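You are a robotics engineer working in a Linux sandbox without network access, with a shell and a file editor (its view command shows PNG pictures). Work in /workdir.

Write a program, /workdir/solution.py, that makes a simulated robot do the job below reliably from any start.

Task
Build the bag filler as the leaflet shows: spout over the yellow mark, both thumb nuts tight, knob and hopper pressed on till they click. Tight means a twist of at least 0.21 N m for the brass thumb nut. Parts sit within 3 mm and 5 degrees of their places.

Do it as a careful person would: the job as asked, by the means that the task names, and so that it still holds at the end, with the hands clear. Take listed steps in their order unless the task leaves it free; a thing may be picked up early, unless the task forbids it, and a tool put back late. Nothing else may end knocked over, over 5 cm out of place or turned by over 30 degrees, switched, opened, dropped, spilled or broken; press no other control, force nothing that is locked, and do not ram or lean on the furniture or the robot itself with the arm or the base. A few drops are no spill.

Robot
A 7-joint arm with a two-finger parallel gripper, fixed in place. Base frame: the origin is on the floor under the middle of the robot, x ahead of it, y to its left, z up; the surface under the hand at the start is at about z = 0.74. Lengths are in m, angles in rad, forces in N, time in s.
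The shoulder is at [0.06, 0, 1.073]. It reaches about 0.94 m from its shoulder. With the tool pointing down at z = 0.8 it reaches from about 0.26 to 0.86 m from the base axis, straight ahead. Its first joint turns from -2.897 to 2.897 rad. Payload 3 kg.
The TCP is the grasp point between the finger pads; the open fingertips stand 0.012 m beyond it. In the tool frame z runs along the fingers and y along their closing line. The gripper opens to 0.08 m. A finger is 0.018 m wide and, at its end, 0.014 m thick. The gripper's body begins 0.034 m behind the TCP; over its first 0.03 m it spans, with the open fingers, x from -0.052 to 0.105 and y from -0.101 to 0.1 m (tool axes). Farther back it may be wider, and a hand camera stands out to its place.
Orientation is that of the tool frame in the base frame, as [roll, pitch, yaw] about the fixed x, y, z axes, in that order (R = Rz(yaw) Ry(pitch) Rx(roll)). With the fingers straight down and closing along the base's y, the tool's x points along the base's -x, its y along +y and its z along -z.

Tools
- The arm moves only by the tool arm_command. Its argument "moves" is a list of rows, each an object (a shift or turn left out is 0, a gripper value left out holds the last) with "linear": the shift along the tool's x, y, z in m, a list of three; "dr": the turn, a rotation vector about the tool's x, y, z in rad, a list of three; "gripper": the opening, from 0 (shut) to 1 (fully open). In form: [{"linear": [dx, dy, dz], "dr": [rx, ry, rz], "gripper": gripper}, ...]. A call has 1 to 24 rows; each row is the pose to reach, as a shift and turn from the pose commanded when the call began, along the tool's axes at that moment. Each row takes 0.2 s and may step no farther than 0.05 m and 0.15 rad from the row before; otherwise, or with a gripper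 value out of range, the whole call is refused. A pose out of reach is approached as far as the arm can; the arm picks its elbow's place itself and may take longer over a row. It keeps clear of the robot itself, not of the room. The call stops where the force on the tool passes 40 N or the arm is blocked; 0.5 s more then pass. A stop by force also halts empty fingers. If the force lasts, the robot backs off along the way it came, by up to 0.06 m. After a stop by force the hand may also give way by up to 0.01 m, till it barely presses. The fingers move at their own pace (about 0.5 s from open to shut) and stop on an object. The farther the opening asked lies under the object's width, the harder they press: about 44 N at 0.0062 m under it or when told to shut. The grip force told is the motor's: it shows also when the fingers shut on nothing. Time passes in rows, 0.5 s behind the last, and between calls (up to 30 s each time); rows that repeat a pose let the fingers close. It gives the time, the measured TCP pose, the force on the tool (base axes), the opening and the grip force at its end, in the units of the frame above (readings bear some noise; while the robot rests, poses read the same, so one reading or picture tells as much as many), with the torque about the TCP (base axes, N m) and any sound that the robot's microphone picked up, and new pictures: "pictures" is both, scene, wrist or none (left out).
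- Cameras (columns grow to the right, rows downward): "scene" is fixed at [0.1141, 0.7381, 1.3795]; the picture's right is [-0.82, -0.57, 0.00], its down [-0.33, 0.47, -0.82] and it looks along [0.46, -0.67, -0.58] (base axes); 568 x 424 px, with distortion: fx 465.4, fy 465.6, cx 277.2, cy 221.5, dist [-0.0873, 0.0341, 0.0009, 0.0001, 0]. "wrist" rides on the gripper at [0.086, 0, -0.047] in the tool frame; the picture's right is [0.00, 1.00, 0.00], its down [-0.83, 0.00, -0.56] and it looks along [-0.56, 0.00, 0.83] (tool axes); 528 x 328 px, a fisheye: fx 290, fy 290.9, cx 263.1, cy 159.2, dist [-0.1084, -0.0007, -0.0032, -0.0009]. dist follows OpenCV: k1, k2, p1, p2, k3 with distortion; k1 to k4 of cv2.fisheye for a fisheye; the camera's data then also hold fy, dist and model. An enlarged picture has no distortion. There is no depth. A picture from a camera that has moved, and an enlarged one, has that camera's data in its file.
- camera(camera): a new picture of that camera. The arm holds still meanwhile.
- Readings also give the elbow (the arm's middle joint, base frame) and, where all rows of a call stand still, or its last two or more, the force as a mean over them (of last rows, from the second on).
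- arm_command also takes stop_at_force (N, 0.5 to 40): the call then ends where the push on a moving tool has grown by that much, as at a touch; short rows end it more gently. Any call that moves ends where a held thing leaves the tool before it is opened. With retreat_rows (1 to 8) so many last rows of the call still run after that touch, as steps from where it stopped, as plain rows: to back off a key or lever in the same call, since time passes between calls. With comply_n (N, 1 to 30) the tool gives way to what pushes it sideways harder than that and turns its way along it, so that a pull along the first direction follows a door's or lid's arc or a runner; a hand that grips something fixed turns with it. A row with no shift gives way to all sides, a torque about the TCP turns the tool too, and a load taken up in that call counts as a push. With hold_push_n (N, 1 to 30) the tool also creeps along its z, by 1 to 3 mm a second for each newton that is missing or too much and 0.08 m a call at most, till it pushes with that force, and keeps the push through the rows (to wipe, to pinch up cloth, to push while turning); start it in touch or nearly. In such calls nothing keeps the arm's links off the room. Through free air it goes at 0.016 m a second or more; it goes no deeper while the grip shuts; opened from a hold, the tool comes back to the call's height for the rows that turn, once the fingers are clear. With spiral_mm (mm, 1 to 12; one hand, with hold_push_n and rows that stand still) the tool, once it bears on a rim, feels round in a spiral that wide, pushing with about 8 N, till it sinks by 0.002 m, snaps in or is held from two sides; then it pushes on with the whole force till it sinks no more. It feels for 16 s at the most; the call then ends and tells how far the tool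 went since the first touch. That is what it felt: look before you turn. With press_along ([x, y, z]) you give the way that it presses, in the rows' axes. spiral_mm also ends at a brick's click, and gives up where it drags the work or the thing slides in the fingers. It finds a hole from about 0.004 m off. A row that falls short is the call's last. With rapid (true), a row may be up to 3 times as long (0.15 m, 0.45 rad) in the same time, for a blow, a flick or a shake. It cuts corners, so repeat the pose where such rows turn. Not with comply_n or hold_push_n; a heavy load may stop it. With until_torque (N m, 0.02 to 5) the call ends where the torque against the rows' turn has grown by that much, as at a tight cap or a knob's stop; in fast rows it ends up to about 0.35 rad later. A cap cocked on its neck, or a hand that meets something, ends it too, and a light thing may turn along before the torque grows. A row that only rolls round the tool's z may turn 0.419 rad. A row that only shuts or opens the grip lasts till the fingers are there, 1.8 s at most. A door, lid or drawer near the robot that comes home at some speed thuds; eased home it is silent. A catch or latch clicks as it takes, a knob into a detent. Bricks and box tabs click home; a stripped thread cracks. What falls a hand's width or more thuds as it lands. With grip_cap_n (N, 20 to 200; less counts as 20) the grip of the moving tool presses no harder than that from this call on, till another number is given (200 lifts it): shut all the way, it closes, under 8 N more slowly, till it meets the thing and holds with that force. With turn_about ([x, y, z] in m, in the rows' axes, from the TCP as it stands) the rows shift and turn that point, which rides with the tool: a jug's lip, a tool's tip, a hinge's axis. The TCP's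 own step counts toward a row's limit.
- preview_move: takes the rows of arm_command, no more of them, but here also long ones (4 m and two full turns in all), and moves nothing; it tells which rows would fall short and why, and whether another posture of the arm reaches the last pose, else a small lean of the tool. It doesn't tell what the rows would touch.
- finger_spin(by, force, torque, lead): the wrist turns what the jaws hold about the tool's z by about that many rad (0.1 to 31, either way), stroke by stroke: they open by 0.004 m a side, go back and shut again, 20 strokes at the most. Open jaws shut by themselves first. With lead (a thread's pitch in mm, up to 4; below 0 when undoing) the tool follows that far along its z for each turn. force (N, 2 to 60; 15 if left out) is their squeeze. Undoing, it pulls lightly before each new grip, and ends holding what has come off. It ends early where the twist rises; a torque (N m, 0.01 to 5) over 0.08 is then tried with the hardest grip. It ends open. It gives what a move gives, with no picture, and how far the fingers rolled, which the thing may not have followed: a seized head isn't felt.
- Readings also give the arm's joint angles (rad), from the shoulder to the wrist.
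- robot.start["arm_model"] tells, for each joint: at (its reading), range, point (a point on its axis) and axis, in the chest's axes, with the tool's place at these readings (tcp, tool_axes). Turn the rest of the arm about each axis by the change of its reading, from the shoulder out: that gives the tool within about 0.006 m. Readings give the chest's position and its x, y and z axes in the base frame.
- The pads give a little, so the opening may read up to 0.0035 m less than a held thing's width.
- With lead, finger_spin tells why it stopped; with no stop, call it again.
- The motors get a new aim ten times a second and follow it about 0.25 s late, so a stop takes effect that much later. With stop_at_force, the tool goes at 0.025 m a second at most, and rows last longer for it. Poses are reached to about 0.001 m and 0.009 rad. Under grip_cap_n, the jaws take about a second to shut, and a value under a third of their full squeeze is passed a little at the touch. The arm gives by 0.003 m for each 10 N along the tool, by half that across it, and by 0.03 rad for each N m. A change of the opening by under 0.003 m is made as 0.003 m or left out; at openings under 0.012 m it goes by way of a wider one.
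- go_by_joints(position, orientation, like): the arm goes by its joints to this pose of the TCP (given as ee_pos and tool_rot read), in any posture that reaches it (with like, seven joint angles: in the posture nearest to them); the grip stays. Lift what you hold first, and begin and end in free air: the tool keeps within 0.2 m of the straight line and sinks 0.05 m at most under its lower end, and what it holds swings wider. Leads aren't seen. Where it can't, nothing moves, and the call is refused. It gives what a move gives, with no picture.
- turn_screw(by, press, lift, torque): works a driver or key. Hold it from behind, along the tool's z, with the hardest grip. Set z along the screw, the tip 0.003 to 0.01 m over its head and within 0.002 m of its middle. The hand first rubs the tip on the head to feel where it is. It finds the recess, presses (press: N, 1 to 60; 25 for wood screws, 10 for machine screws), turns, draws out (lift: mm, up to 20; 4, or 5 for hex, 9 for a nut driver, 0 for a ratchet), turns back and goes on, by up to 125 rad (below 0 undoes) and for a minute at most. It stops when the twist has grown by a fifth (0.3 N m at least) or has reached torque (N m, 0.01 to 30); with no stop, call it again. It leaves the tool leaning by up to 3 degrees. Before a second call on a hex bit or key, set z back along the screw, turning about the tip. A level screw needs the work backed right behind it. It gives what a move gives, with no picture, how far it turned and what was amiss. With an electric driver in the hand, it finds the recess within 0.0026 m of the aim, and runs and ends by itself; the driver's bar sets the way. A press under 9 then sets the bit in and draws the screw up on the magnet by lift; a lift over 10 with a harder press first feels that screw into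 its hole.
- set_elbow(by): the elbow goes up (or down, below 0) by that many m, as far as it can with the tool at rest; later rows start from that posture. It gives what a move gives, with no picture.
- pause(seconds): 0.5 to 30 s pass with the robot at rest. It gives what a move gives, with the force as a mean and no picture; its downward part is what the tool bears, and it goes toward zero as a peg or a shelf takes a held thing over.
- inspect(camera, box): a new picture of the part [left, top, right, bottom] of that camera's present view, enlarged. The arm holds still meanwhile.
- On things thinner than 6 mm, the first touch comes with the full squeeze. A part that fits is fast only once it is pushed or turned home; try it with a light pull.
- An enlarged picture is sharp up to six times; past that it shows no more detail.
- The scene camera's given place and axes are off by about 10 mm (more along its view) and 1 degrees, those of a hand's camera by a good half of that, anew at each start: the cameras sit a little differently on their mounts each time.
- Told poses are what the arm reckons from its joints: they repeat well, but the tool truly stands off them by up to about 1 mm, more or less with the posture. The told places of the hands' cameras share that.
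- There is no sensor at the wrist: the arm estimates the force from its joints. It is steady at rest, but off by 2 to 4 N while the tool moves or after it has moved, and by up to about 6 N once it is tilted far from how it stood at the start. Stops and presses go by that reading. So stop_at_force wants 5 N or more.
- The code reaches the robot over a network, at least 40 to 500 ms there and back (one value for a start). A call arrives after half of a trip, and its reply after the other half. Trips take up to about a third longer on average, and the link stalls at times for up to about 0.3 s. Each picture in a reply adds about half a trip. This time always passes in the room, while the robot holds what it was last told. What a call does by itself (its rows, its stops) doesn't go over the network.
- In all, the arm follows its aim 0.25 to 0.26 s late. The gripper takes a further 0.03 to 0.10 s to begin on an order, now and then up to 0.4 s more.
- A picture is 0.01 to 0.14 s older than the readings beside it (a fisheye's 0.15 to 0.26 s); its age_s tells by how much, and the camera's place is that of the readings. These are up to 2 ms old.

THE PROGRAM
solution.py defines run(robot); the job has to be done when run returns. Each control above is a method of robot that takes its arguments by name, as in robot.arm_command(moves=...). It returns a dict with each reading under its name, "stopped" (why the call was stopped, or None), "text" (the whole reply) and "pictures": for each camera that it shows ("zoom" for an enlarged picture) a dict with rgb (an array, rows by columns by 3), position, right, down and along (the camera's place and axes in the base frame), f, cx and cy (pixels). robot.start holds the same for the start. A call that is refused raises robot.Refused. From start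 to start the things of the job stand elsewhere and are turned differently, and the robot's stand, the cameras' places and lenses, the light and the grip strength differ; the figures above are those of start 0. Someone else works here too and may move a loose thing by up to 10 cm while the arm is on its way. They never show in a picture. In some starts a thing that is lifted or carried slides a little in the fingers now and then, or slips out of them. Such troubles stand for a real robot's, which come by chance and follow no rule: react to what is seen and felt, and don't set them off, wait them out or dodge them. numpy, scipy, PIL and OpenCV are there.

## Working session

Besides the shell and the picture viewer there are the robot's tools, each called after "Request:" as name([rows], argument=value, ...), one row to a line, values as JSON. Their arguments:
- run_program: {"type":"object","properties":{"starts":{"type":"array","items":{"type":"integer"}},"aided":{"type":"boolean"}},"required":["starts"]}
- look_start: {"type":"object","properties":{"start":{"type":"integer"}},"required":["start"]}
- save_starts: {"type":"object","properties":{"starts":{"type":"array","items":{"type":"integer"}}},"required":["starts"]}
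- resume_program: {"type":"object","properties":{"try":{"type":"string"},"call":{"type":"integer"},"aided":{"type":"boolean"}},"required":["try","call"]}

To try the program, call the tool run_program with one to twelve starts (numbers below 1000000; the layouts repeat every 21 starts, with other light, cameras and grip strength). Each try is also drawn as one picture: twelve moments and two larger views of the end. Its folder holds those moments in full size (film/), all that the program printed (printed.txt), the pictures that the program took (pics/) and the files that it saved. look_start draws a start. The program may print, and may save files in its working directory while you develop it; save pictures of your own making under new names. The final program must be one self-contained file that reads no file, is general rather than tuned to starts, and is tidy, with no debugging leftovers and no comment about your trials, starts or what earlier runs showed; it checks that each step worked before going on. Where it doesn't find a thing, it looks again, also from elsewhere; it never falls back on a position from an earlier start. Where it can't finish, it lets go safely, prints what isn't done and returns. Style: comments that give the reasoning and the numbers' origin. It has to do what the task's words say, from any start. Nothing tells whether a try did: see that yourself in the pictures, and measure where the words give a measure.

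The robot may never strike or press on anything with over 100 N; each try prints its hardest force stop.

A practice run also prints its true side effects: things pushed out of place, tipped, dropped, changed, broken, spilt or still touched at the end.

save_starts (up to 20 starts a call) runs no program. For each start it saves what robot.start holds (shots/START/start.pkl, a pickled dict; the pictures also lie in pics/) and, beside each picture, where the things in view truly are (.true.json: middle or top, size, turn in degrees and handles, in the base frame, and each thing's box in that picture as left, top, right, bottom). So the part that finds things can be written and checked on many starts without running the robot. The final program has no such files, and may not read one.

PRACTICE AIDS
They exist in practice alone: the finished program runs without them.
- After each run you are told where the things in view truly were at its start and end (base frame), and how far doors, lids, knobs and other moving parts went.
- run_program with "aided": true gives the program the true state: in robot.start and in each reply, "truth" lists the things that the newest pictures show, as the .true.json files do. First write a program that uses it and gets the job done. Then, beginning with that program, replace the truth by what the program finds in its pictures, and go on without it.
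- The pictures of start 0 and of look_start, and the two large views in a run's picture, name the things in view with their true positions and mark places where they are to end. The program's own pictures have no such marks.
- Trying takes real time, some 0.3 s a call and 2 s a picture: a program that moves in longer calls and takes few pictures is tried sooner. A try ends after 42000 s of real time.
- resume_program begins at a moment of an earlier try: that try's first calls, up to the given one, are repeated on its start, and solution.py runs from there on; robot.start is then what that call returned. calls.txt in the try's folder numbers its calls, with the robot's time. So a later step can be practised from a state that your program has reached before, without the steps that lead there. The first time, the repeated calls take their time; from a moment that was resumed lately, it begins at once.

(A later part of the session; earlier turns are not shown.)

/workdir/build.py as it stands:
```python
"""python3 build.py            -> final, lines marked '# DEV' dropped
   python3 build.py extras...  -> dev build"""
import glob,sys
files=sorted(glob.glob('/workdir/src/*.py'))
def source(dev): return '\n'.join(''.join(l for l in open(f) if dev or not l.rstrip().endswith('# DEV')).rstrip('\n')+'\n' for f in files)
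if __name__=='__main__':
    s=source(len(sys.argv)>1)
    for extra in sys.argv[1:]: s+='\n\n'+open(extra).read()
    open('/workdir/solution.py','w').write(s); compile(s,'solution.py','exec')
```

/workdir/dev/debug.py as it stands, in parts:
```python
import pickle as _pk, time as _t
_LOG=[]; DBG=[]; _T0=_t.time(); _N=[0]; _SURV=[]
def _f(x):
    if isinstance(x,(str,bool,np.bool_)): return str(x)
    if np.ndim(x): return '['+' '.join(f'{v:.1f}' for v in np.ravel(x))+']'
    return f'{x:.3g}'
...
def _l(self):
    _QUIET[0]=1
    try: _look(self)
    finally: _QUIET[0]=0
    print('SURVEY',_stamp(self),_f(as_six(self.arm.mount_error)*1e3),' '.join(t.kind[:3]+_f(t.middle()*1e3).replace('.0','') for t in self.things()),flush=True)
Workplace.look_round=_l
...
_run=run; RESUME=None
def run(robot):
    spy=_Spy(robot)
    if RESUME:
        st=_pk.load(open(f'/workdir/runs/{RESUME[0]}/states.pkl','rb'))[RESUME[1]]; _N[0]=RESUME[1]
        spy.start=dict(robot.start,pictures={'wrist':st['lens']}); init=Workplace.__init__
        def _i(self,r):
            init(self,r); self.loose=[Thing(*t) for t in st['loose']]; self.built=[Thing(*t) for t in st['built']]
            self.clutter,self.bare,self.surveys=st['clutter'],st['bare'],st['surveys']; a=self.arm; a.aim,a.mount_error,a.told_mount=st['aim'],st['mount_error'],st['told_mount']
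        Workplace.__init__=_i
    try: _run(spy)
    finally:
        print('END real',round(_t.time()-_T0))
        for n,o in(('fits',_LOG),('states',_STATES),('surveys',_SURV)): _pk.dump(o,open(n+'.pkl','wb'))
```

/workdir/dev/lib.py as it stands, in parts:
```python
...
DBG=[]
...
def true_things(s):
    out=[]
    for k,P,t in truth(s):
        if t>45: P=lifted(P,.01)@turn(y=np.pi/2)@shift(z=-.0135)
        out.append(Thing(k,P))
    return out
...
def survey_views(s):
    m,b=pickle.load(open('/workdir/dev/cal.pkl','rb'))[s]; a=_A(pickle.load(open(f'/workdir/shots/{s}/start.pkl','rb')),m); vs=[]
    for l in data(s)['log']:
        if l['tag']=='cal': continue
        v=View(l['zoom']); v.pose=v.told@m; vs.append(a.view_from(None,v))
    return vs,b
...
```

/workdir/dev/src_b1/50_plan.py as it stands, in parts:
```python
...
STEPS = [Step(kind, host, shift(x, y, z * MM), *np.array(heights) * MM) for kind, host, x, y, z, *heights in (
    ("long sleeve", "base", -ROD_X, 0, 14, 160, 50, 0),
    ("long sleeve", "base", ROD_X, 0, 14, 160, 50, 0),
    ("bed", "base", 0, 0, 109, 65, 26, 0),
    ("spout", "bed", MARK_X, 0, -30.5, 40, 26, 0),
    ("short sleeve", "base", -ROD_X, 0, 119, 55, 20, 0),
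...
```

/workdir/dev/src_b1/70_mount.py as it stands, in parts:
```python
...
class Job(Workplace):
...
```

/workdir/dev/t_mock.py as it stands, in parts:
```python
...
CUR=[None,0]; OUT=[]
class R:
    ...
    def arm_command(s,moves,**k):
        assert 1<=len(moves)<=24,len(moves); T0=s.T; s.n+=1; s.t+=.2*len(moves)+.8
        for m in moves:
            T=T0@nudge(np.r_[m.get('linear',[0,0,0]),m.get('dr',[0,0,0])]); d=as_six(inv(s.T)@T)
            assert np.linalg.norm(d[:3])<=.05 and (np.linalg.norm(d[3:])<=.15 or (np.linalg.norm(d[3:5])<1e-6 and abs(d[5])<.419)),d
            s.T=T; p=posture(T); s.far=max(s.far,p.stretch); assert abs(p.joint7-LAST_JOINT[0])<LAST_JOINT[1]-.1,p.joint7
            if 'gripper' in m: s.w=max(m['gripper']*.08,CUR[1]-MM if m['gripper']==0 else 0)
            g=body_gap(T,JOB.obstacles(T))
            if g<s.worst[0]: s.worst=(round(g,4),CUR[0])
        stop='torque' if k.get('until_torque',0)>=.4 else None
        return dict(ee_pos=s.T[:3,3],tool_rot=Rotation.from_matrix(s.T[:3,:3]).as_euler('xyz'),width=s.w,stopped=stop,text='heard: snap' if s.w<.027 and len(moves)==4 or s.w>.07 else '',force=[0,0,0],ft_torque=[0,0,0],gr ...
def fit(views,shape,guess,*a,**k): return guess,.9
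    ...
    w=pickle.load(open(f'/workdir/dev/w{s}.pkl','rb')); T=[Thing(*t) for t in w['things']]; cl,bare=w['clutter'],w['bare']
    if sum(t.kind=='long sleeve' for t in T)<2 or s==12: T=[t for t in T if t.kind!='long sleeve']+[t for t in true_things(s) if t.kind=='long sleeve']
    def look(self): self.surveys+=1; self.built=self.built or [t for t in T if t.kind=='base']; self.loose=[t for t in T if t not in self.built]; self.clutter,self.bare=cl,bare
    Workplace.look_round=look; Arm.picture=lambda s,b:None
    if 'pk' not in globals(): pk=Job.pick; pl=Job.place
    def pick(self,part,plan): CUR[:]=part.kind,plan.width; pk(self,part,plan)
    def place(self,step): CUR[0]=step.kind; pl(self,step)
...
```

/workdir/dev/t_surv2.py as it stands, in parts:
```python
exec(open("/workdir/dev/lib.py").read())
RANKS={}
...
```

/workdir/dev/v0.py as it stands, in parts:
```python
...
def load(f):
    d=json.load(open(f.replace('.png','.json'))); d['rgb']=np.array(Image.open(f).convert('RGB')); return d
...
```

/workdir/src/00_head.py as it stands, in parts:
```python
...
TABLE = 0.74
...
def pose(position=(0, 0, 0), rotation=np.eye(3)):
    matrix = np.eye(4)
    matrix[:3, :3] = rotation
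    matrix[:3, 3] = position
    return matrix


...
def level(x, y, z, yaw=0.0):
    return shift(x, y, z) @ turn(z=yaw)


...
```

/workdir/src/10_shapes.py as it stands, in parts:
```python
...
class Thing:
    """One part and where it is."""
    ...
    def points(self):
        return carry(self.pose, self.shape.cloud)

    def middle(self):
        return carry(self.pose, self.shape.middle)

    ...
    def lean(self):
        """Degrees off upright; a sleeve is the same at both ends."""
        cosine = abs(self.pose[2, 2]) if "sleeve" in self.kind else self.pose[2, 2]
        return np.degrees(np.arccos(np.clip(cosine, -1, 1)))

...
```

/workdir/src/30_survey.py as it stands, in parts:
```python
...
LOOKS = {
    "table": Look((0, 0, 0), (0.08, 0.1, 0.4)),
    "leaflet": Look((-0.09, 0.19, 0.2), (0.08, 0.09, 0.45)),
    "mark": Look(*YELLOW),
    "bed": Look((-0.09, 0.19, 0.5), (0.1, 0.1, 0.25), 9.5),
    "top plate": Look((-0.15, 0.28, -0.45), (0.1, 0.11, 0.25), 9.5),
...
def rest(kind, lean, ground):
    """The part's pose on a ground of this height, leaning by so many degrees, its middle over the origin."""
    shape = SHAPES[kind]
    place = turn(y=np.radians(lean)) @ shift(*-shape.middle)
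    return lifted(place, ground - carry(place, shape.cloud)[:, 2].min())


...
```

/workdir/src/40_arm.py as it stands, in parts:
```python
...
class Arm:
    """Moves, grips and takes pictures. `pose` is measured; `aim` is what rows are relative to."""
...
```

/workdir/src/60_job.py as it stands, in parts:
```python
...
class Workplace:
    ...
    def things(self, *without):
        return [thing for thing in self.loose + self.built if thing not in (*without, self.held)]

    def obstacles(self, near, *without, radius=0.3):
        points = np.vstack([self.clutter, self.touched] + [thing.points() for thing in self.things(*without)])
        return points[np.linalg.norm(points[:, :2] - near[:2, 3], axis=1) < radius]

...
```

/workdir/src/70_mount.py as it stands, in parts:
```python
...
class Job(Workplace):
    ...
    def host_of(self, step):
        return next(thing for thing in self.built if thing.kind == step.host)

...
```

```bash
cd /workdir && cat src/70*.py
```

```text
# ---------------------------------------------------------------------------------------------
# The job
# ---------------------------------------------------------------------------------------------

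TIGHT = 0.4      # N m: the 0.21 asked for, plus the 0.19 by which the reading wanders
ATTEMPTS = 8     # for each step


class Job(Workplace):
    def __init__(self, robot):
        super().__init__(robot)
        self.first_sight = self.first_support = None   # of the held part, right after the grip
        self.unfastened = False                        # the last part has yet to be screwed or pressed
        self.least_room = LEAST_ROOM                   # for a pick; less as a last resort

    # ----- Picking and setting down -----

    def see_in_hand(self, expected):
        """The part's pose in the tool's frame, its support, and how far that is from the expected.

        The pads centre it, but it can slide and tip. A round part's tilt is hard to see, so a
        change has to fit clearly better than none.
        """
        part, tool = self.held, self.arm.pose
        part.pose = tool @ expected
        views = [self.picture_of(part, 12 * MM)]
        twist = 0.7 * (part.kind in PLATES)
        found, support = fit(views, part.shape, part.pose, spans(1.5, 1, 1.5, yaw=twist),
                             spans(0.5, 0.5, 0.5, pitch=0.2, yaw=twist), frame=tool)
        for reach in (6, 16):
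            other, rival = fit(views, part.shape, part.pose, spans(reach, 1, reach, pitch=reach, yaw=twist), frame=tool)
            if rival > support + CLEARLY_MORE:
                found, support = other, rival
        corners = part.shape.corners
        return inv(tool) @ found, support, np.linalg.norm(carry(found, corners) - carry(part.pose, corners), axis=1).max()

    def follow_slide(self):
        """Corrects the grasp by what the part has moved since it was gripped; True if it has.

        Comparing with the first sight cancels the fit's bias along the line of sight.
        """
        seen, support, moved = self.see_in_hand(self.first_sight)
        say("slide", as_six(seen @ inv(self.first_sight)) * 1e3, support, moved * 1e3)  # DEV
        if support < 0.55 * self.first_support:
            self.arm.move(self.arm.aim)
            self.feel_for_part()
            raise Trouble(f"the {self.held.kind} is no longer as it was gripped")
        if moved > 1.2 * MM:
            self.grasp, self.first_sight = inv(seen) @ self.first_sight @ self.grasp, seen
        return moved > 1.2 * MM

    def aim_at(self, part):
        """Measures a part from over it. A plate that was shifted along itself still meets many of its
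        edges where they were, so plates are sought farther round."""
        views = [self.picture_of(part, 14 * MM)]
        found, support = self.measure(part, views, 40 if part.kind in PLATES else 12, 10)
        say("hover", (found - part.pose)[:3, 3] * 1e3, support, part.foot(), part.lean())  # DEV
        if support < SOME_SUPPORT:
            self.doubted.append(part)
        if support < SOME_SUPPORT or apart(found, part.pose) > 14 * MM:
            raise Trouble(f"the {part.kind} is not where it was seen")
        part.pose = self.levelled(part, found, grounded(Thing(part.kind, found), self.things(part))[2, 3], views)

    def pick(self, part, pick):
        arm = self.arm
        reach = pick.grasp @ shift(y=pick.aside)
        part.pose = pick.tool @ inv(reach)
        arm.fingers(pick.opening)
        self.travel(backed_off(pick.tool, part.points()[:, 2].max() + 35 * MM - pick.tool[2, 3]))
        self.aim_at(part)
        tool = part.pose @ reach
        if arm.probe(backed_off(tool, 15 * MM), 12 * MM):
            arm.settle(backed_off(tool, 15 * MM))
            arm.probe(tool, 4 * MM)
        if np.linalg.norm((arm.pose - tool)[:3, 3]) > 2.5 * MM:
            tips = box_corners(finger_boxes(pick.opening)[:1])
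            self.touched = np.vstack([self.touched, carry(arm.pose, tips[tips[:, 2] > 0])])
            arm.move(backed_off(arm.aim, 30 * MM), 15 * MM)
            raise Trouble(f"the fingers did not get round the {part.kind}")
        arm.fingers(0, grip_cap_n=30 if part.kind == "hopper" else 200)   # its wall is thin plastic
        say("grip", arm.width * 1e3, arm.reply["gripper_force"], arm.reply["force"], as_six(inv(tool) @ arm.pose) * 1e3)  # DEV
        if abs(arm.width - pick.width + MM) > 3.5 * MM or arm.width < 0.5 * MM:
            arm.fingers(pick.opening)
            arm.move(backed_off(arm.aim, 30 * MM), 15 * MM)
            self.doubted.append(part)
            raise Trouble(f"what the fingers felt was not the {part.kind}")
        # Where the hand stands off its aim, the part lies that much off, unless the pads centre it.
        self.grasp = pick.grasp @ nudge(as_six(inv(tool) @ arm.pose) * [1, 0, 1, 0, 1, 0])
        self.held, self.held_width = part, arm.width
        self.first_sight, self.first_support, off = self.see_in_hand(inv(self.grasp))
        say("first", as_six(self.first_sight @ self.grasp) * 1e3, self.first_support, off * 1e3)  # DEV
        if off > 3 * MM:
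            self.grasp = inv(self.first_sight)
        arm.move(lifted(tool, 30 * MM), 10 * MM)   # slowly off a peg (22 mm high) that it may stand on
        self.feel_for_part()

    def let_go(self, place):
        self.arm.fingers(self.held_width + PLAY + 3 * MM)
        self.held.pose, self.held = place, None
        self.arm.move(lifted(self.arm.aim, 30 * MM), 15 * MM)

    def free_places(self, part, lean):
        """Level frames on the floor under bare table within easy reach; roomy and near ones first."""
        taken, bare = cKDTree(self.obstacles(part.pose, part, radius=2.0)[:, :2]), cKDTree(self.bare)
        resting = carry(rest(part.kind, lean, TABLE), part.shape.cloud[::7])
        places = []
        for radius, angle in itertools.product(np.arange(0.36, 0.66, 0.04), np.arange(-1.5, 1.5, 0.1)):
            for twist in (0, np.pi / 2) if part.kind in PLATES else (0,):
                place = level(*around(radius, angle, 0)[:3, 3], angle + twist)
                ground = carry(place, resting)[:, :2]
                free = taken.query(ground)[0].min()
                if free > 25 * MM and bare.query(ground)[0].max() < 15 * MM:
                    places.append((apart(place, part.pose) - 6 * min(free, 0.11) + abs(radius - 0.5), place))
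        return [place for _, place in sorted(places, key=lambda pair: pair[0])]

    def set_down(self, tool):
        place = tool @ inv(self.grasp)
        self.travel(lifted(tool, 30 * MM))
        self.follow_slide()
        self.travel(lifted(place, 15 * MM) @ self.grasp)
        self.arm.probe(lifted(place, -MM) @ self.grasp, 2 * MM)
        self.feel_for_part()
        self.let_go(place)

    def clear_top(self, part):
        """Takes the loose things that stand on a part off it."""
        for thing in self.loose:
            if thing is not part and part.shape.holds(carry(inv(part.pose), [*thing.middle()[:2], thing.foot() - 5 * MM])):
                if not self.put_aside(thing):
                    raise Trouble(f"the {thing.kind} stands on the {part.kind}")

    def put_aside(self, part, suits=lambda moved: True):
        """Takes the part to a free place, as near to upright as can be; False if there is no way.

        So close to the table the hand can't turn by a right angle. A squat part is then let go still
        leaning, within the 27 degrees from which even the knob tips back onto its foot.
        """
        self.clear_top(part)
        kind, now, obstacles = part.kind, part.lean(), self.obstacles(part.pose, part)
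        for lean in (lean for lean in LOOKS[kind].leans if lean < now + 25):
            places = self.free_places(part, lean)[:12:4]
            for short in (0, 10, 20, 35)[:1 if now - lean < 45 or kind == "long sleeve" else 4 if lean else 3]:
                for place in places:
                    plan = plan_move(part, place @ rest(kind, lean + short, TABLE), obstacles, self.obstacles(place, part),
                                     self.least_room, askew=kind != "long sleeve" and now < 45)
                    if not plan:
                        break
                    moved = Thing(kind, place @ rest(kind, lean, TABLE))
                    if lean or suits(moved):
                        say("aside", kind, place[:2, 3] * 1e3, np.degrees([pitch_of(plan.pick.tool), plan.pick.tool[2, 1], pitch_of(plan.place)]), now, lean, short, plan.cost)  # DEV
                        self.pick(part, plan.pick)
                        self.set_down(plan.place)
                        if short:
                            part.pose = moved.pose
                        return True
        return False

    def make_room(self, part):
        """Puts aside a neighbour that keeps the hand from the part; False if that is no help."""
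        def free_without(*others):
            obstacles = self.obstacles(part.pose, part, *others)
            return any(best_pick(part, grasp, width, obstacles, self.least_room)
                       for _, width, grasp in grasps(part.kind, False))

        near = cKDTree(part.points())
        distance = {thing: near.query(thing.points())[0].min() for thing in self.loose if thing is not part}
        neighbours = sorted((thing for thing in distance if distance[thing] < 0.11), key=distance.get)
        if not free_without(*neighbours):
            return False
        return any(map(self.put_aside, [thing for thing in neighbours if free_without(thing)] or neighbours))

    def fetch(self, step, goal):
        """Takes up a part for the step. Where no one grasp will do, it is first stood elsewhere."""
        def plan_for(thing):
            return plan_move(thing, goal, self.obstacles(thing.pose, part), self.obstacles(goal, part),
                             self.least_room, step.most_drop)

        parts = [thing for thing in self.loose if thing.kind == step.kind]
        if not parts:
            raise Trouble(f"no {step.kind} is to be seen")
        # The highest first: that one stands on something, and may be in the other's way.
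        part = max(parts, key=lambda thing: round(thing.middle()[2] / 0.003) - apart(thing.pose, goal))
        self.clear_top(part)
        for _ in range(6):
            plan = plan_for(part)
            # A fallen part is best stood up first; only the short sleeve is squared well enough by the pads.
            if not (plan and (part.lean() < 1 or part.kind == "short sleeve")) and self.put_aside(part, plan_for):
                continue
            if plan:
                say("plan", plan.cost, np.degrees([pitch_of(plan.pick.tool), pitch_of(plan.place)]), plan.drop * 1e3, posture(plan.pick.tool).stretch * 1e3, plan.pick.grasp[:3, 3] * 1e3, plan.pick.aside * 1e3)  # DEV
                self.pick(part, plan.pick)
                return plan
            if not self.make_room(part):
                break
        self.doubted.append(part)
        self.least_room, self.touched = MM, self.touched[:0]
        raise Trouble(f"there is no way to grip the {part.kind}")

    # ----- Mounting -----

    def find_host(self, host, like):
        """One view errs by about 1 mm, so a small difference is only taken by half."""
        found, _ = self.look_at(host, like, 8 if host.kind == "base" else 3)
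        if found is None:
            raise Trouble(f"the {host.kind} is not where it was")
        change = inv(host.pose) @ found
        say("host", as_six(change) * 1e3)  # DEV
        if np.abs(carry(change, host.shape.corners) - host.shape.corners).max() < 3 * MM:
            found = host.pose @ nudge(as_six(change) / 2)
        if host is self.built[0]:
            self.move_base(found)
        host.pose = found

    def lower(self, seated, step, drop):
        """Lowers the held part from over its entry; True once it is past that."""
        arm = self.arm
        end = drop or -2 * MM
        inside = max(step.entry - 4 * MM, drop + 1.5 * MM)

        def height():
            return arm.pose[2, 3] - seated[2, 3]

        if not arm.probe(lifted(seated, step.entry + 4 * MM), 5 * MM):
            return False
        arm.settle(lifted(seated, step.entry + 4 * MM))
        if not arm.probe(lifted(seated, max(step.entry - 7 * MM, end)), 1.5 * MM) and height() > inside:
            self.feel_for_part()
            arm.spiral()
            say("spiral", (arm.pose - seated)[:3, 3] * 1e3)  # DEV
        # From here on the host leads: going on from where it has pushed the hand eases the side load.
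        for _ in range(3):
            if not drop + 1.5 * MM < height() <= inside:
                break
            arm.move(lifted(arm.pose, end - height()), 4 * MM, still=1, stop_at_force=GUARD)
        self.feel_for_part()
        say("down", (arm.pose - seated)[:3, 3] * 1e3, arm.reply["force"])  # DEV
        return height() <= inside

    def set_on(self, step, host, plan):
        seat = inv(host.pose) @ plan.place @ inv(plan.pick.grasp)
        for _ in range(3):
            self.find_host(host, plan.place)
            for _ in range(4):
                self.travel(lifted(host.pose @ seat, step.entry + 20 * MM) @ self.grasp)
                if not self.follow_slide():
                    break
            if self.lower(host.pose @ seat @ self.grasp, step, plan.drop):
                return self.let_go(host.pose @ step.seat)
            self.arm.move(lifted(self.arm.aim, 20 * MM), 10 * MM)
        raise Trouble(f"the {step.kind} does not go on")

    def sits(self, part, entry):
        """Looks whether the part is at its seat; a slanting sight shows its height.

        If it isn't, but has caught above it or beside it, it is given that pose.
        """
        seat = part.pose
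        found, views = self.look_at(part, hand_pose((0, 0, 0), yaw_of(self.arm.aim), -0.3), 8)
        if found is None:
            rise = min(entry, 40 * MM) / 2
            found, support = fit(views, part.shape, lifted(seat, rise), spans(12, 12, rise / MM + 4, 10, 10, 4),
                                 others=self.occluders(part, self.arm.pose))
            say("caught", as_six(inv(part.pose) @ found) * 1e3, support)  # DEV
            if support < SOME_SUPPORT:
                self.lost = part
                raise Trouble(f"the {part.kind} is not on its seat")
        say("check", as_six(inv(part.pose) @ found) * 1e3)  # DEV
        if np.linalg.norm((found - seat)[:3, 3]) < 2.8 * MM and found[2, 2] > np.cos(0.07):
            return True
        part.pose = found
        return False

    def host_of(self, step):
        return next(thing for thing in self.built if thing.kind == step.host)

    def place(self, step):
        host = self.host_of(step)
        for _ in range(3):
            plan = self.fetch(step, host.pose @ step.seat)
            part, self.arm.clicked = self.held, False
            try:
                self.set_on(step, host, plan)
            except Trouble:
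                # What slips out right over its seat may well have dropped into it.
                if self.held or apart(self.lost.pose, host.pose @ step.seat) > 20 * MM:
                    raise
                part.pose = host.pose @ step.seat
            if self.sits(part, step.entry):
                self.loose.remove(part)
                self.built.append(part)
                self.unfastened = step.sink > 0
                return
        raise Trouble(f"the {step.kind} keeps catching")

    # ----- Fastening -----

    def screw_down(self, nut, sink):
        """Runs the nut down in long strokes of the wrist, then tightens it.

        The least grip slips round a seated nut before the twist can do harm, so it serves for the
        quick strokes. The tightening is slow, at the full grip, and has to be felt twice running.
        """
        arm = self.arm
        middle = carry(nut.pose, [0, 0, 20 * MM - sink])   # the pads span the wheel all the way down
        half_stroke, opening = LAST_JOINT[1] - 0.4, GRIPS["nut"][0].width * MM + 2 * PLAY
        start = hand_pose(middle, azimuth(middle) - LAST_JOINT[0])
        arm.fingers(opening)
        self.travel(lifted(start, 25 * MM))
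        arm.settle(lifted(start, 25 * MM))
        if not arm.probe(start, 5 * MM):
            raise Trouble("the fingers did not get round the nut")

        def turn_back(to):
            arm.roll(to - yaw_of(inv(start) @ arm.aim), 0.41, opening)

        def holds_against(twist):
            turn_back(0)
            arm.fingers(0, grip_cap_n=200)
            return not arm.roll(0.9, 0.04, until_torque=twist) and "torque" in arm.reply["stopped"]

        needed = sink / THREAD_PITCH * np.pi / half_stroke
        tight = False
        for stroke in range(1, int(2 * needed)):
            turn_back(-half_stroke)
            free = arm.roll(2 * half_stroke, 0.41, 0, grip_cap_n=20, until_torque=0.3)
            say("stroke", stroke, (arm.pose - start)[:3, 3] * 1e3, arm.width * 1e3, arm.reply["force"], arm.reply["ft_torque"][2])  # DEV
            if arm.width < 25 * MM:
                break
            if stroke > needed - (0 if free else 2):
                # A weak grip may slip before the reading has grown by the whole margin.
                twist = TIGHT if stroke < needed + 4 else 0.3
                tight = holds_against(twist) and holds_against(twist)
                if tight:
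                    break
        arm.fingers(opening)
        arm.move(lifted(arm.aim, 30 * MM), 15 * MM)
        if not tight:
            raise Trouble("the nut does not get tight")

    def press_home(self, part):
        """Presses with the fingertips, shut on the knob and spread on the hopper's rim, till it clicks."""
        arm = self.arm
        opening = 73 * MM if part.kind == "hopper" else 0.0
        touch = carry(part.pose, [0, 0, part.shape.height + 12 * MM])
        obstacles = self.obstacles(part.pose, part)
        tool = min(filter(reachable, (hand_pose(touch, yaw_of(arm.aim) + twist) for twist in np.arange(8) * np.pi / 4)),
                   key=lambda tool: strain(tool, opening, obstacles)[0], default=None)
        if tool is None:
            raise Trouble(f"the {part.kind} is out of reach")
        arm.fingers(opening, grip_cap_n=20)
        self.travel(lifted(tool, 15 * MM))
        arm.settle(lifted(tool, 15 * MM))
        arm.probe(tool, 3 * MM)
        # The arm gives like a spring of 2 to 3 N per mm, so each stage adds some 10 N, up to 45 N.
        for depth in np.arange(6, 23, 4) * MM:
            if arm.clicked or not arm.move(lifted(tool, -depth), 1.5 * MM, still=1):
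                break
            say("press", (arm.pose - tool)[:3, 3] * 1e3, arm.reply["force"])  # DEV
        arm.move(lifted(tool, 20 * MM), 8 * MM)
        if not arm.clicked:
            raise Trouble(f"the {part.kind} did not click")

    def fasten(self, step):
        part = self.built[-1]
        part.pose = self.host_of(step).pose @ step.seat
        if part.kind == "nut":
            self.screw_down(part, step.sink)
        elif not self.arm.clicked:
            self.press_home(part)
        part.pose = lifted(part.pose, -step.sink)
        if part.kind == "nut" and not self.sits(part, step.sink):
            raise Trouble("the nut has stuck before its seat")
        self.unfastened = False

    # ----- The whole -----

    def free_hand(self):
        """Stands what is held on the table, and leaves the hand open in free air."""
        if self.held:
            part, pick = self.held, Pick(0, self.arm.aim, self.grasp, self.held_width, 0, 0)
            self.arm.move(lifted(self.arm.aim, 20 * MM), 10 * MM)
            places = [place @ rest(part.kind, lean, TABLE)
                      for lean in LOOKS[part.kind].leans for place in self.free_places(part, lean)[:8]]
            for place in places:
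                plan = best_place(part.kind, pick, place, self.obstacles(place), 0.02)
                if plan:
                    self.travel(lifted(plan.place, 40 * MM))
                    self.arm.probe(lifted(plan.place, plan.drop or -MM), 3 * MM)
                    self.let_go(place)
                    break
        self.travel(drawn_in(lifted(self.arm.aim, max(0, SURVEY_HEIGHT - self.arm.aim[2, 3]))))

    def steps_left(self):
        return STEPS[max(len(self.built) - 1 - self.unfastened, 0):]

    def build(self):
        """After any trouble the whole workplace is looked over anew."""
        troubles = 0
        while self.steps_left() and troubles < ATTEMPTS:
            step = self.steps_left()[0]
            try:
                if troubles or not self.surveys:
                    self.free_hand()
                    self.look_round()
                if not self.unfastened:
                    self.place(step)
                if self.unfastened:
                    self.fasten(step)
                troubles, self.least_room, self.touched = 0, LEAST_ROOM, self.touched[:0]
            except (Trouble, self.arm.robot.Refused) as trouble:
                print(f"Trouble with the {step.kind}: {trouble}.")
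                troubles += 1


def run(robot):
    job = Job(robot)
    job.build()
    try:
        job.free_hand()
    except (Trouble, robot.Refused) as trouble:
        print(f"The hand could not be put out of the way: {trouble}.")
    left = [step.kind for step in job.steps_left()]
    print(f"Not done: {', '.join(left)}." if left else "The bag filler is built.")
```

```bash
cd /workdir && python3 - <<'E'
s=open('dev/debug.py').read()
s=s.replace("_LOG=[]; DBG=[];","import builtins as _b\n_OUT=open('log.txt','w'); _TAIL=[]\ndef print(*a,**k):\n    _b.print(*a,file=_OUT,flush=True); t=' '.join(map(str,a))\n    if t.startswith(('Trouble','Not done','The ','END','INJ')): _TAIL.append(t.replace('Trouble with the ','')[:70])\n_LOG=[]; DBG=[]; RANKS={};")
s=s.replace("t.kind[:3]+_f(t.middle()*1e3).replace('.0','') for t in self.things())","t.kind[:3]+_f(np.round(t.middle()*1e3)).replace('.0','')+(f'L{t.lean():.0f}' if t.lean()>1 else '')+f'r{RANKS.get(t,0):.1f}' for t in self.things())")
s=s.replace("        for n,o in((","        _b.print(' | '.join(_TAIL)[-420:])\n        for n,o in((")
s=s.replace("    try: _run(spy)\n","    try: _run(spy)\n    except Exception:\n        import traceback; print(traceback.format_exc()); _TAIL.append('CRASH')\n")
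open('dev/debug.py','w').write(s)
s=open('dev/lib.py').read()
s=s.replace("DBG=[]\n","DBG=[]; RANKS={}\n")
open('dev/lib.py','w').write(s)
s=open('dev/t_mock.py').read()
s=s.replace("return dict(ee_pos","return dict({'joint angles':[0]*7},ee_pos")
s=s.replace("    if sum(t.kind=='long sleeve' for t in T)<2 or s==12: T=[t for t in T if t.kind!='long sleeve']+[t for t in true_things(s) if t.kind=='long sleeve']\n","")
s=s.replace("shots/{s}/start.pkl","shots/{s%21}/start.pkl")
s=s.replace("def pick(self,part,plan): CUR[:]=part.kind,plan.width;","def pick(self,part,plan): CUR[:]=part.kind,plan.width;")
open('dev/t_mock.py','w').write(s)
E
cat dev/t_surv2.py; export OMP_NUM_THREADS=1; (timeout 550 python3 dev/t_mock.py 22 23 24 25 26 27 > dev/a.txt 2>&1 &); timeout 550 python3 dev/t_mock.py 28 31 33 35 37 39 > dev/b.txt 2>&1; sleep 20; cat dev/a.txt dev/b.txt
```

```text
exec(open("/workdir/dev/lib.py").read())
RANKS={}
def whole(vs,base,built=None,kinds=None,penalty=lambda p:0):
    S=Survey(vs); built=built or [Thing('base',base)]; boards=S.leaflets(); loose=[]
    for kind in filter(GRIPS.get,LOOKS):
        n=sum(st.kind==kind for st in STEPS[len(built)-1:])
        if n and (not kinds or kind in kinds): loose+=find_parts(S,kind,n,loose+built,built,penalty)
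    return S,boards,loose
def compare(loose,T):
    o=[]
    for t in T:
        if t.kind=='base': continue
        c=[(np.linalg.norm((p.middle()-t.middle())),k) for k,p in enumerate(loose) if p.kind==t.kind]
        if not c: o.append('MISS-'+t.kind[:3]); continue
        d,k=min(c); p=loose[k]
        if d>.0035 or RANKS[p]<1.3 or abs(p.lean()-t.lean())>2: o.append(f"{t.kind[:3]} d{d*1e3:.0f} r{RANKS[p]:.2f} l{p.lean():.0f}")
    return o
if __name__=='__main__':
  for a in sys.argv[1:]:
    t0=time.time(); s=int(a)
    if s>20:
        run=f'014_start{s}'; vs=load_survey(run,0); st=pickle.load(open(f'/workdir/runs/{run}/states.pkl','rb')); base=st[min(st)]['built'][0][1]
    else: vs,base=survey_views(s)
    S,boards,loose=whole(vs,base); t1=time.time(); cl=S.clutter(loose+boards+[Thing('base',base)])
    print(s,len(boards),len(cl),compare(loose,true_things(s%21)),round(t1-t0),round(time.time()-t1),flush=True)
    pickle.dump(dict(things=[('base',base)]+[(t.kind,t.pose) for t in loose],clutter=np.vstack([cl]+[b.points() for b in boards]),bare=S.bare),open(f'/workdir/dev/w{s}.pkl','wb'))
22 lon0/0d36(c3.1 [ 0.  0. 93.] a0) lon0/0d36(c3.1 [-0.  0. 93.] a0) bed20/20(c3.0 [20.  0. 16.] a0) spo-5/-5d21 sho0/0 sho0/0 sli10/10 top25/25(c3.7 [-65.   0.  16.] a5) nut-5/-5 nut-15/-15 kno0/0 hop0/0 lid0/0 | left 0 calls 255 sim 603 gap 0.0023 slide far 0.711 cpu 87 MB 105
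23 lon0/0d36(c3.3 [ 0. -0. 93.] a0) lon0/0d36(c3.1 [ 0.  0. 93.] a0) bed0/0 spo-5/-5d21 sho0/0 sho-5/-5 sli0/0 top0/0 nut0/0 nut5/5 kno-5/-5 hop0/0 lid0/0 | left 0 calls 248 sim 594 gap 0.003 long sleeve far 0.707 cpu 71 MB 105
24 lon0/0d36(c3.1 [ 0. -0. 93.] a0) lon0/0d36(c3.1 [ 0.  0. 93.] a0) bed0/0 spo-5/-5d21 sho0/0 sho0/0 sli0/0 top0/0 nut-10/-10 nut0/0 kno0/0 hop0/0 lid0/0 | left 0 calls 255 sim 598 gap 0.003 long sleeve far 0.695 cpu 66 MB 105
25 lon0/0d36(c3.1 [ 0. -0. 93.] a0) lon0/0d36(c3.1 [-0.  0. 93.] a0) bed20/20(c3.9 [20.  0. 16.] a0) spo-5/-5d21 sho-5/-5 sho-10/-10 ASIDE-hop[-0. -0. -0.] sli-5/-5 top0/0 nut0/0 nut-5/-5 kno0/0 hop0/0 lid0/0 | left 0 calls 266 sim 622 gap 0.0028 bed far 0.671 cpu 103 MB 105
26 lon0/0d36(c3.1 [-0.  0. 93.] a0) lon0/0d36(c3.1 [-0.  0. 93.] a0) bed10/10d25(c4.5 [65. -0. 15.] a0) spo-5/-5d21 sho-5/-5 sho-15/75(c4.3 [ 5.  0. 22.] a0) sli0/0(c1.1 [-30.  -0.  27.] a5) top0/0 nut-10/-10 nut-5/-5 kno-15/-15 hop0/0 lid0/0 | left 0 calls 255 sim 601 gap 0.0026 bed far 0.699 cpu 82 MB 106
27 lon-10/-10d36(c3.8 [-0.  0. 93.] a0) lon0/0d36(c3.1 [-0.  0. 93.] a0) bed0/0 spo-5/-5d21 sho0/0 sho40/40 sli5/5 top20/20 nut0/0 nut5/5 kno-5/-5 hop0/0 lid0/0 | left 0 calls 253 sim 593 gap 0.0029 long sleeve far 0.709 cpu 72 MB 107
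28 lon0/0d36(c3.1 [-0.  0. 93.] a0) lon0/0d36(c3.1 [ 0.  0. 93.] a0) bed15/15 spo-5/-5d21 sho0/0 sho0/0 sli10/10 top0/0 nut-5/-5 nut0/0 kno-10/-10 hop0/0 lid0/0 | left 0 calls 255 sim 605 gap 0.003 long sleeve far 0.678 cpu 92 MB 104
31 lon0/0d36(c3.1 [ 0. -0. 93.] a0) lon0/0d36(c3.1 [-0.  0. 93.] a0) bed0/0 spo-5/-5d21 sho-5/-5 ASIDE-top[10.  0. 10.] ASIDE-sho[30. -0. 30.] sho-15/75(c3.8 [ 6. -0. 27.] a0) sli5/5 top0/0 nut-5/-5 nut-10/-10 kno0/0 hop0/0 lid0/0 | left 0 calls 282 sim 658 gap 0.003 long sleeve far 0.704 cpu 110 MB 105
33 lon-15/-15d35(c4.2 [ 0.  0. 93.] a0) lon0/0d36(c3.1 [ 0.  0. 93.] a0) bed5/5 spo-5/-5d21 sho-30/-30 sho-10/-10 sli10/10 top0/0 nut-5/-5 nut-5/-5 kno-5/-5 hop0/0 lid0/0 | left 0 calls 247 sim 580 gap 0.0026 long sleeve far 0.714 cpu 69 MB 105
35 lon-10/-10d36(c3.9 [-0. -0. 93.] a0) lon-5/-5d36(c3.6 [ 0. -0. 93.] a0) bed5/5d11(c3.3 [ 0.  0. 14.] a-5) spo-5/-5d21 sho0/0 sho0/0 sli0/0 top0/0 nut-10/-10 nut0/0 kno-10/-10 hop-10/-10 lid0/0 | left 0 calls 253 sim 592 gap 0.0029 long sleeve far 0.714 cpu 70 MB 106
37 lon0/0d36(c3.2 [ 0. -0. 93.] a0) lon-10/-10d36(c4.0 [ 0. -0. 93.] a0) bed0/0 spo-5/-5d21 sho0/0 sho0/0 sli10/10 top15/15 nut5/5 nut5/5 kno0/0 hop0/0 lid0/0 | left 0 calls 254 sim 599 gap 0.0029 long sleeve far 0.714 cpu 67 MB 106
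39 lon-5/-5d36(c3.5 [ 0. -0. 93.] a0) lon0/0d36(c3.1 [-0. -0. 93.] a0) bed0/0d20(c3.0 [35.  0. 14.] a0) spo-5/-5d21 sho0/0 sho0/0 sli-5/-5 top0/0 nut-5/-5 ASIDE-nut[-15.   8. -15.] nut0/0 kno0/0 hop0/0 lid0/0 | left 0 calls 264 sim 611 gap 0.003 bed far 0.709 cpu 74 MB 107
```

```bash
cd /workdir && cat > dev/t_fall.py <<'E'
src=open('/workdir/dev/t_mock.py').read().split("for s in map")[0]; exec(src)
def say(*a):
    if a[0]=='plan': OUT.append(f"PLAN{a[2][0]+.01:.0f}/{a[2][1]+.01:.0f}")
    if a[0]=='aside': OUT.append(f"A-{a[1][:3]}({a[4]:.0f}>{a[5]}+{a[6]} p{a[3][0]:.0f}/{a[3][2]:.0f})")
Arm.picture=lambda s,b:None
pk=Job.pick
def pick(self,part,plan): CUR[:]=part.kind,plan.width; pk(self,part,plan)
Job.pick=pick
rng=np.random.default_rng(int(sys.argv[1]))
cases=[(i,l) for i,st in enumerate(STEPS) if i not in(1,5,9) for l in LOOKS[st.kind].leans[1:]]
for rep in range(int(sys.argv[2])):
  for i,lean in cases:
    s=rng.choice([22,23,24,25,26,27,28,31,33,35,37,39]); w=pickle.load(open(f'/workdir/dev/w{s}.pkl','rb')); T=[Thing(*t) for t in w['things']]
    r=R(pickle.load(open(f'/workdir/shots/{s%21}/start.pkl','rb'))); JOB=j=Job(r); j.clutter,j.bare=w['clutter'],w['bare']; j.surveys=1
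    j.built=T[:1]; j.loose=T[1:]
    for st in STEPS[:i]:
        p=[t for t in j.loose if t.kind==st.kind][0]; j.loose.remove(p); p.pose=j.host_of(st).pose@st.seat; j.built.append(p)
    st=STEPS[i]; ps=[t for t in j.loose if t.kind==st.kind]; p=ps[0]
    for q in ps[1:]: j.loose.remove(q)
    a,b=p.middle()[:2],j.built[0].pose[:2,3]
    while True:
        xy=a+(b-a)*rng.uniform(0,1)+rng.normal(0,.03,2); P=level(*xy,0,rng.uniform(0,6.3))@rest(st.kind,lean,TABLE)
        if cKDTree(j.obstacles(P,p)).query(Thing(p.kind,P).points())[0].min()>.008: break
    p.pose=P; OUT.clear(); t0=time.time()
    try: j.place(st); res='ok'
    except Trouble as e: res=str(e)
    print(s,st.kind,lean,f"r{np.linalg.norm(xy-[.06,0]):.2f} b{np.linalg.norm(xy-b):.2f}",' '.join(OUT),res,'gap',r.worst[0],'cpu',round(time.time()-t0),flush=True)
E
export OMP_NUM_THREADS=1; (timeout 560 python3 dev/t_fall.py 1 2 > dev/a.txt 2>&1 &); timeout 560 python3 dev/t_fall.py 2 2 > dev/b.txt 2>&1; sleep 15; cat dev/a.txt dev/b.txt | sort -k2,3 -s
```

```text
         ~~~~~~~^^^^
    ~~~~~~~~~~~^^^^^^^^^^^^^^^^^^
    ~~~~~~~~~~~^^^^^^^^^^^^^^^^^^^^^^^^^^^^^^^^^^^^^^^^^^^^^^^^^^^^^^^^^^^^^
              ~~~~~~~~~~~~~~~~~~~~~~^^^^^^^^^^^^^^^^^^^^^^^^^^^^^^^^^^^^^^^^^^^^^^^^^^^^^^^^^^^^^^^^^^^^^^^
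  File "/workdir/dev/t_fall.py", line 25, in <module>
  File "/workdir/src/40_arm.py", line 139, in follow
  File "/workdir/src/60_job.py", line 83, in travel
  File "/workdir/src/70_mount.py", line 283, in place
  File "/workdir/src/70_mount.py", line 245, in set_on
  File "<string>", line 16, in arm_command
Traceback (most recent call last):
AssertionError: 2.0646015408272174
    arrived = arm.follow(self.route(target, stretch), still=2)
    self.travel(lifted(host.pose @ seat, step.entry + 20 * MM) @ self.grasp)
23 hopper 63 r0.68 b0.29 A-hop(63>0+0 p27/-35) PLAN0/0 ok gap 0.0046 cpu 4
    self.set_on(step, host, plan)
    try: j.place(st); res='ok'
35 knob 78 r0.72 b0.14  there is no way to grip the knob gap 1 cpu 1
27 long sleeve 90 r0.71 b0.14 A-spo(0>0+0 p0/-0) A-lon(90>90+0 p15/15) A-lon(90>0+0 p-20/70) PLAN0/0 ok gap 0.003 cpu 21
37 long sleeve 90 r0.65 b0.18 A-sli(0>0+0 p0/-0) A-lon(90>90+0 p-15/-15) A-lon(90>0+0 p40/-50) PLAN0/0 ok gap 0.003 cpu 21
37 nut 180 r0.70 b0.22 A-nut(180>90+35 p35/-20) A-nut(90>90+0 p35/35) A-nut(90>90+0 p35/35) A-nut(90>90+0 p35/35) A-nut(90>90+0 p35/35) A-nut(90>90+0 p35/35) there is no way to grip the nut gap 0.0135 cpu 80
39 nut 180 r0.64 b0.10 A-nut(180>90+35 p40/-14) A-nut(90>90+0 p35/35) A-nut(90>90+0 p35/35) A-nut(90>90+0 p35/35) A-nut(90>90+0 p35/35) A-nut(90>90+0 p35/35) there is no way to grip the nut gap 0.0091 cpu 70
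37 nut 90 r0.70 b0.20 A-nut(90>90+0 p15/15) A-nut(90>90+0 p35/35) A-nut(90>90+0 p35/35) A-nut(90>90+0 p35/35) A-nut(90>90+0 p35/35) A-nut(90>90+0 p35/35) there is no way to grip the nut gap 0.0058 cpu 10
27 nut 90 r0.59 b0.15  there is no way to grip the nut gap 1 cpu 5
    self.note(self.robot.arm_command(moves=[{"linear": row[:3], "dr": row[3:]} for row in rows], **options))
22 short sleeve 90 r0.45 b0.14 PLAN35/-55 ok gap 0.0121 cpu 5
37 short sleeve 90 r0.53 b0.10  there is no way to grip the short sleeve gap 1 cpu 28
25 spout 180 r0.65 b0.35 A-spo(180>82+35 p50/-12) A-spo(82>0+0 p47/-35) PLAN-5/-5 ok gap 0.0059 cpu 56
27 spout 180 r0.65 b0.11 A-spo(180>180+0 p-25/-25) A-spo(180>82+35 p50/-12) A-spo(82>0+0 p47/-35) PLAN-5/-5 ok gap 0.0059 cpu 103
28 spout 82 r0.59 b0.15 A-spo(82>82+0 p-7/-7) A-spo(82>82+0 p17/17) A-spo(82>82+0 p17/17) A-spo(82>82+0 p17/17) A-spo(82>82+0 p17/17) A-spo(82>82+0 p17/17) there is no way to grip the spout gap 0.0027 cpu 31
25 spout 82 r0.66 b0.34 A-kno(0>0+0 p-0/-0) A-spo(82>0+0 p47/-35) PLAN-5/-5 ok gap 0.0059 cpu 26
```

```bash
cd /workdir && grep -n -B4 -A2 -i "left the tool\|slipped out\|thud" runs/01[0-4]_start*/printed.txt | cut -c1-260 | head -90; grep -h " slide \[" runs/014_start*/printed.txt | awk '$(NF-1)>1.2' | head -20
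```

```text
runs/014_start24/printed.txt-3-   plan 3.08 [0.0 -0.0] 36 672 [0.0 0.0 93.0] 0 #-1
runs/014_start24/printed.txt-4-   hover [0.3 -0.0 -0.0] 0.799 0.748 #0
runs/014_start24/printed.txt-5-   grip 19 46.7 [1.1 0.8 -0.6] [-0.8 -0.3 -0.0 1.6 -2.0 5.2] #0
runs/014_start24/printed.txt-6-   first [-0.3 0.4 -0.0 -0.0 0.4 0.0] 0.854 #1
runs/014_start24/printed.txt:7:     > 65 arm_command stopped in row 4: the held thing left the tool; the commanded pose is now the measured one
runs/014_start24/printed.txt:8:Trouble with the long sleeve: the long sleeve slipped out of the fingers.
runs/014_start24/printed.txt-9-SURVEY call 103 sim 240 cpu 107 real 795 [-4.9 -1.0 2.6 3.7 5.3 5.4] bed[659.7 -54.1 748] top[831.2 -57.1 745] sli[356.5 -396.4 756] hop[447.9 -535.1 779] lid[190 -485.7 756] spo[539.4 -339.6 759.8] nut[585.1 -389 748] nut[654.4 
runs/014_start24/printed.txt-10-LONG SLEEVE call 103 sim 240 cpu 107 real 795
--
runs/014_start25/printed.txt-40-   plan 1.1 [-5.0 -5.0] 0 600 [0.0 0.0 27.0] 0 #30
runs/014_start25/printed.txt-41-   hover [0.0 0.6 -0.0] 0.728 0.74 #31
runs/014_start25/printed.txt-42-   grip 18.4 43.2 [-0.6 -0.8 0.3] [-0.3 0.4 -0.5 -1.6 -3.7 -0.0] #31
runs/014_start25/printed.txt-43-   first [-0.2 -0.6 0.1 -0.0 0.5 0.0] 0.755 #32
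runs/014_start25/printed.txt:44:     > 171 arm_command heard: thud | stopped in row 9: the held thing left the tool; the commanded pose is now the measured one
runs/014_start25/printed.txt:45:Trouble with the short sleeve: the short sleeve slipped out of the fingers.
runs/014_start25/printed.txt-46-SURVEY call 208 sim 374 cpu 120 real 1263 [-3.9 0.7 -8.5 -3.8 -4.5 -11.2] top[649.8 449 745] sli[605.3 -28.4 756] hop[741.7 -59.5 779] lid[410.2 -108.9 756] nut[417.9 143.9 748] nut[689.3 58.4 748] kno[739.8 -184.3 755.9] sho[66
runs/014_start25/printed.txt-47-SHORT SLEEVE call 208 sim 374 cpu 120 real 1263
--
runs/014_start33/printed.txt-13-   hover [-0.7 1.4 -0.0] 0.845 0.748 #7
runs/014_start33/printed.txt-14-   grip 18.1 48.6 [-0.8 -0.9 0.1] [0.2 -0.9 0.6 1.6 2.0 -3.4] #7
runs/014_start33/printed.txt-15-   first [-0.1 0.0 0.0 -0.0 0.0 -0.0] 0.787 #8
runs/014_start33/printed.txt-16-   host [-0.2 0.3 -0.0 -0.0 -0.0 1.9] 0.867 #9
runs/014_start33/printed.txt:17:     > 94 arm_command heard: thud | stopped in row 5: the held thing left the tool; the commanded pose is now the measured one
runs/014_start33/printed.txt:18:Trouble with the long sleeve: the long sleeve slipped out of the fingers.
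runs/014_start33/printed.txt-19-SURVEY call 130 sim 259 cpu 122 real 933 [3.1 -0.8 7.5 1.0 -2.7 9.0] bed[500 495.9 748] top[586.6 608.9 745] sli[613.8 108.9 756] hop[851.9 21.1 779] lid[416.8 47.3 756] spo[631.2 -16.6 759.8] nut[684.1 331.9 748] nut[700 433.3 
runs/014_start33/printed.txt-20-LONG SLEEVE call 130 sim 259 cpu 122 real 933
   slide [0.1 -0.4 0.2 -0.0 0.5 -0.0] 0.881 False #5
   slide [-0.1 -0.0 -0.1 -0.0 -0.5 -0.0] 0.679 False #12
   slide [-0.8 0.3 -0.0 -0.0 -0.6 4.5] 0.804 True #19
   slide [0.0 0.0 0.0 0.0 0.2 0.1] 0.805 False #22
   slide [0.0 0.1 -0.1 -0.0 0.9 0.0] 0.915 False #29
   slide [0.1 0.2 0.1 -0.0 1.2 -0.0] 0.879 False #5
   slide [-0.1 -0.2 0.3 -0.0 0.6 -0.0] 0.785 False #12
   slide [0.7 -0.2 -0.4 0.0 -3.0 2.3] 0.871 False #19
   slide [-0.2 0.2 0.1 -0.0 0.6 0.0] 0.924 False #26
   slide [0.0 0.4 0.1 0.0 1.0 0.0] 0.892 False #7
   slide [-0.3 -0.3 0.0 0.0 0.9 0.0] 0.845 False #14
   slide [-0.1 0.8 0.2 -0.0 0.2 -1.3] 0.845 False #21
   slide [-0.1 0.5 0.0 0.0 -0.7 -0.0] 0.925 False #29
   slide [-0.6 -0.3 0.2 -0.0 -1.1 0.0] 0.91 False #39
   slide [-1.4 -0.0 0.2 0.0 9.8 -0.0] 0.986 True #46
   slide [0.0 -0.1 0.2 0.0 -0.0 0.0] 0.957 False #49
   slide [-0.4 0.3 0.0 0.0 1.1 -0.4] 0.754 False #56
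   slide [-0.3 0.3 -0.3 -0.0 -0.1 -2.5] 0.881 False #63
   slide [-1.8 0.3 0.3 -0.0 -0.4 0.0] 0.951 True #70
   slide [0.3 0.4 0.4 -0.0 0.0 0.0] 0.927 False #73
```

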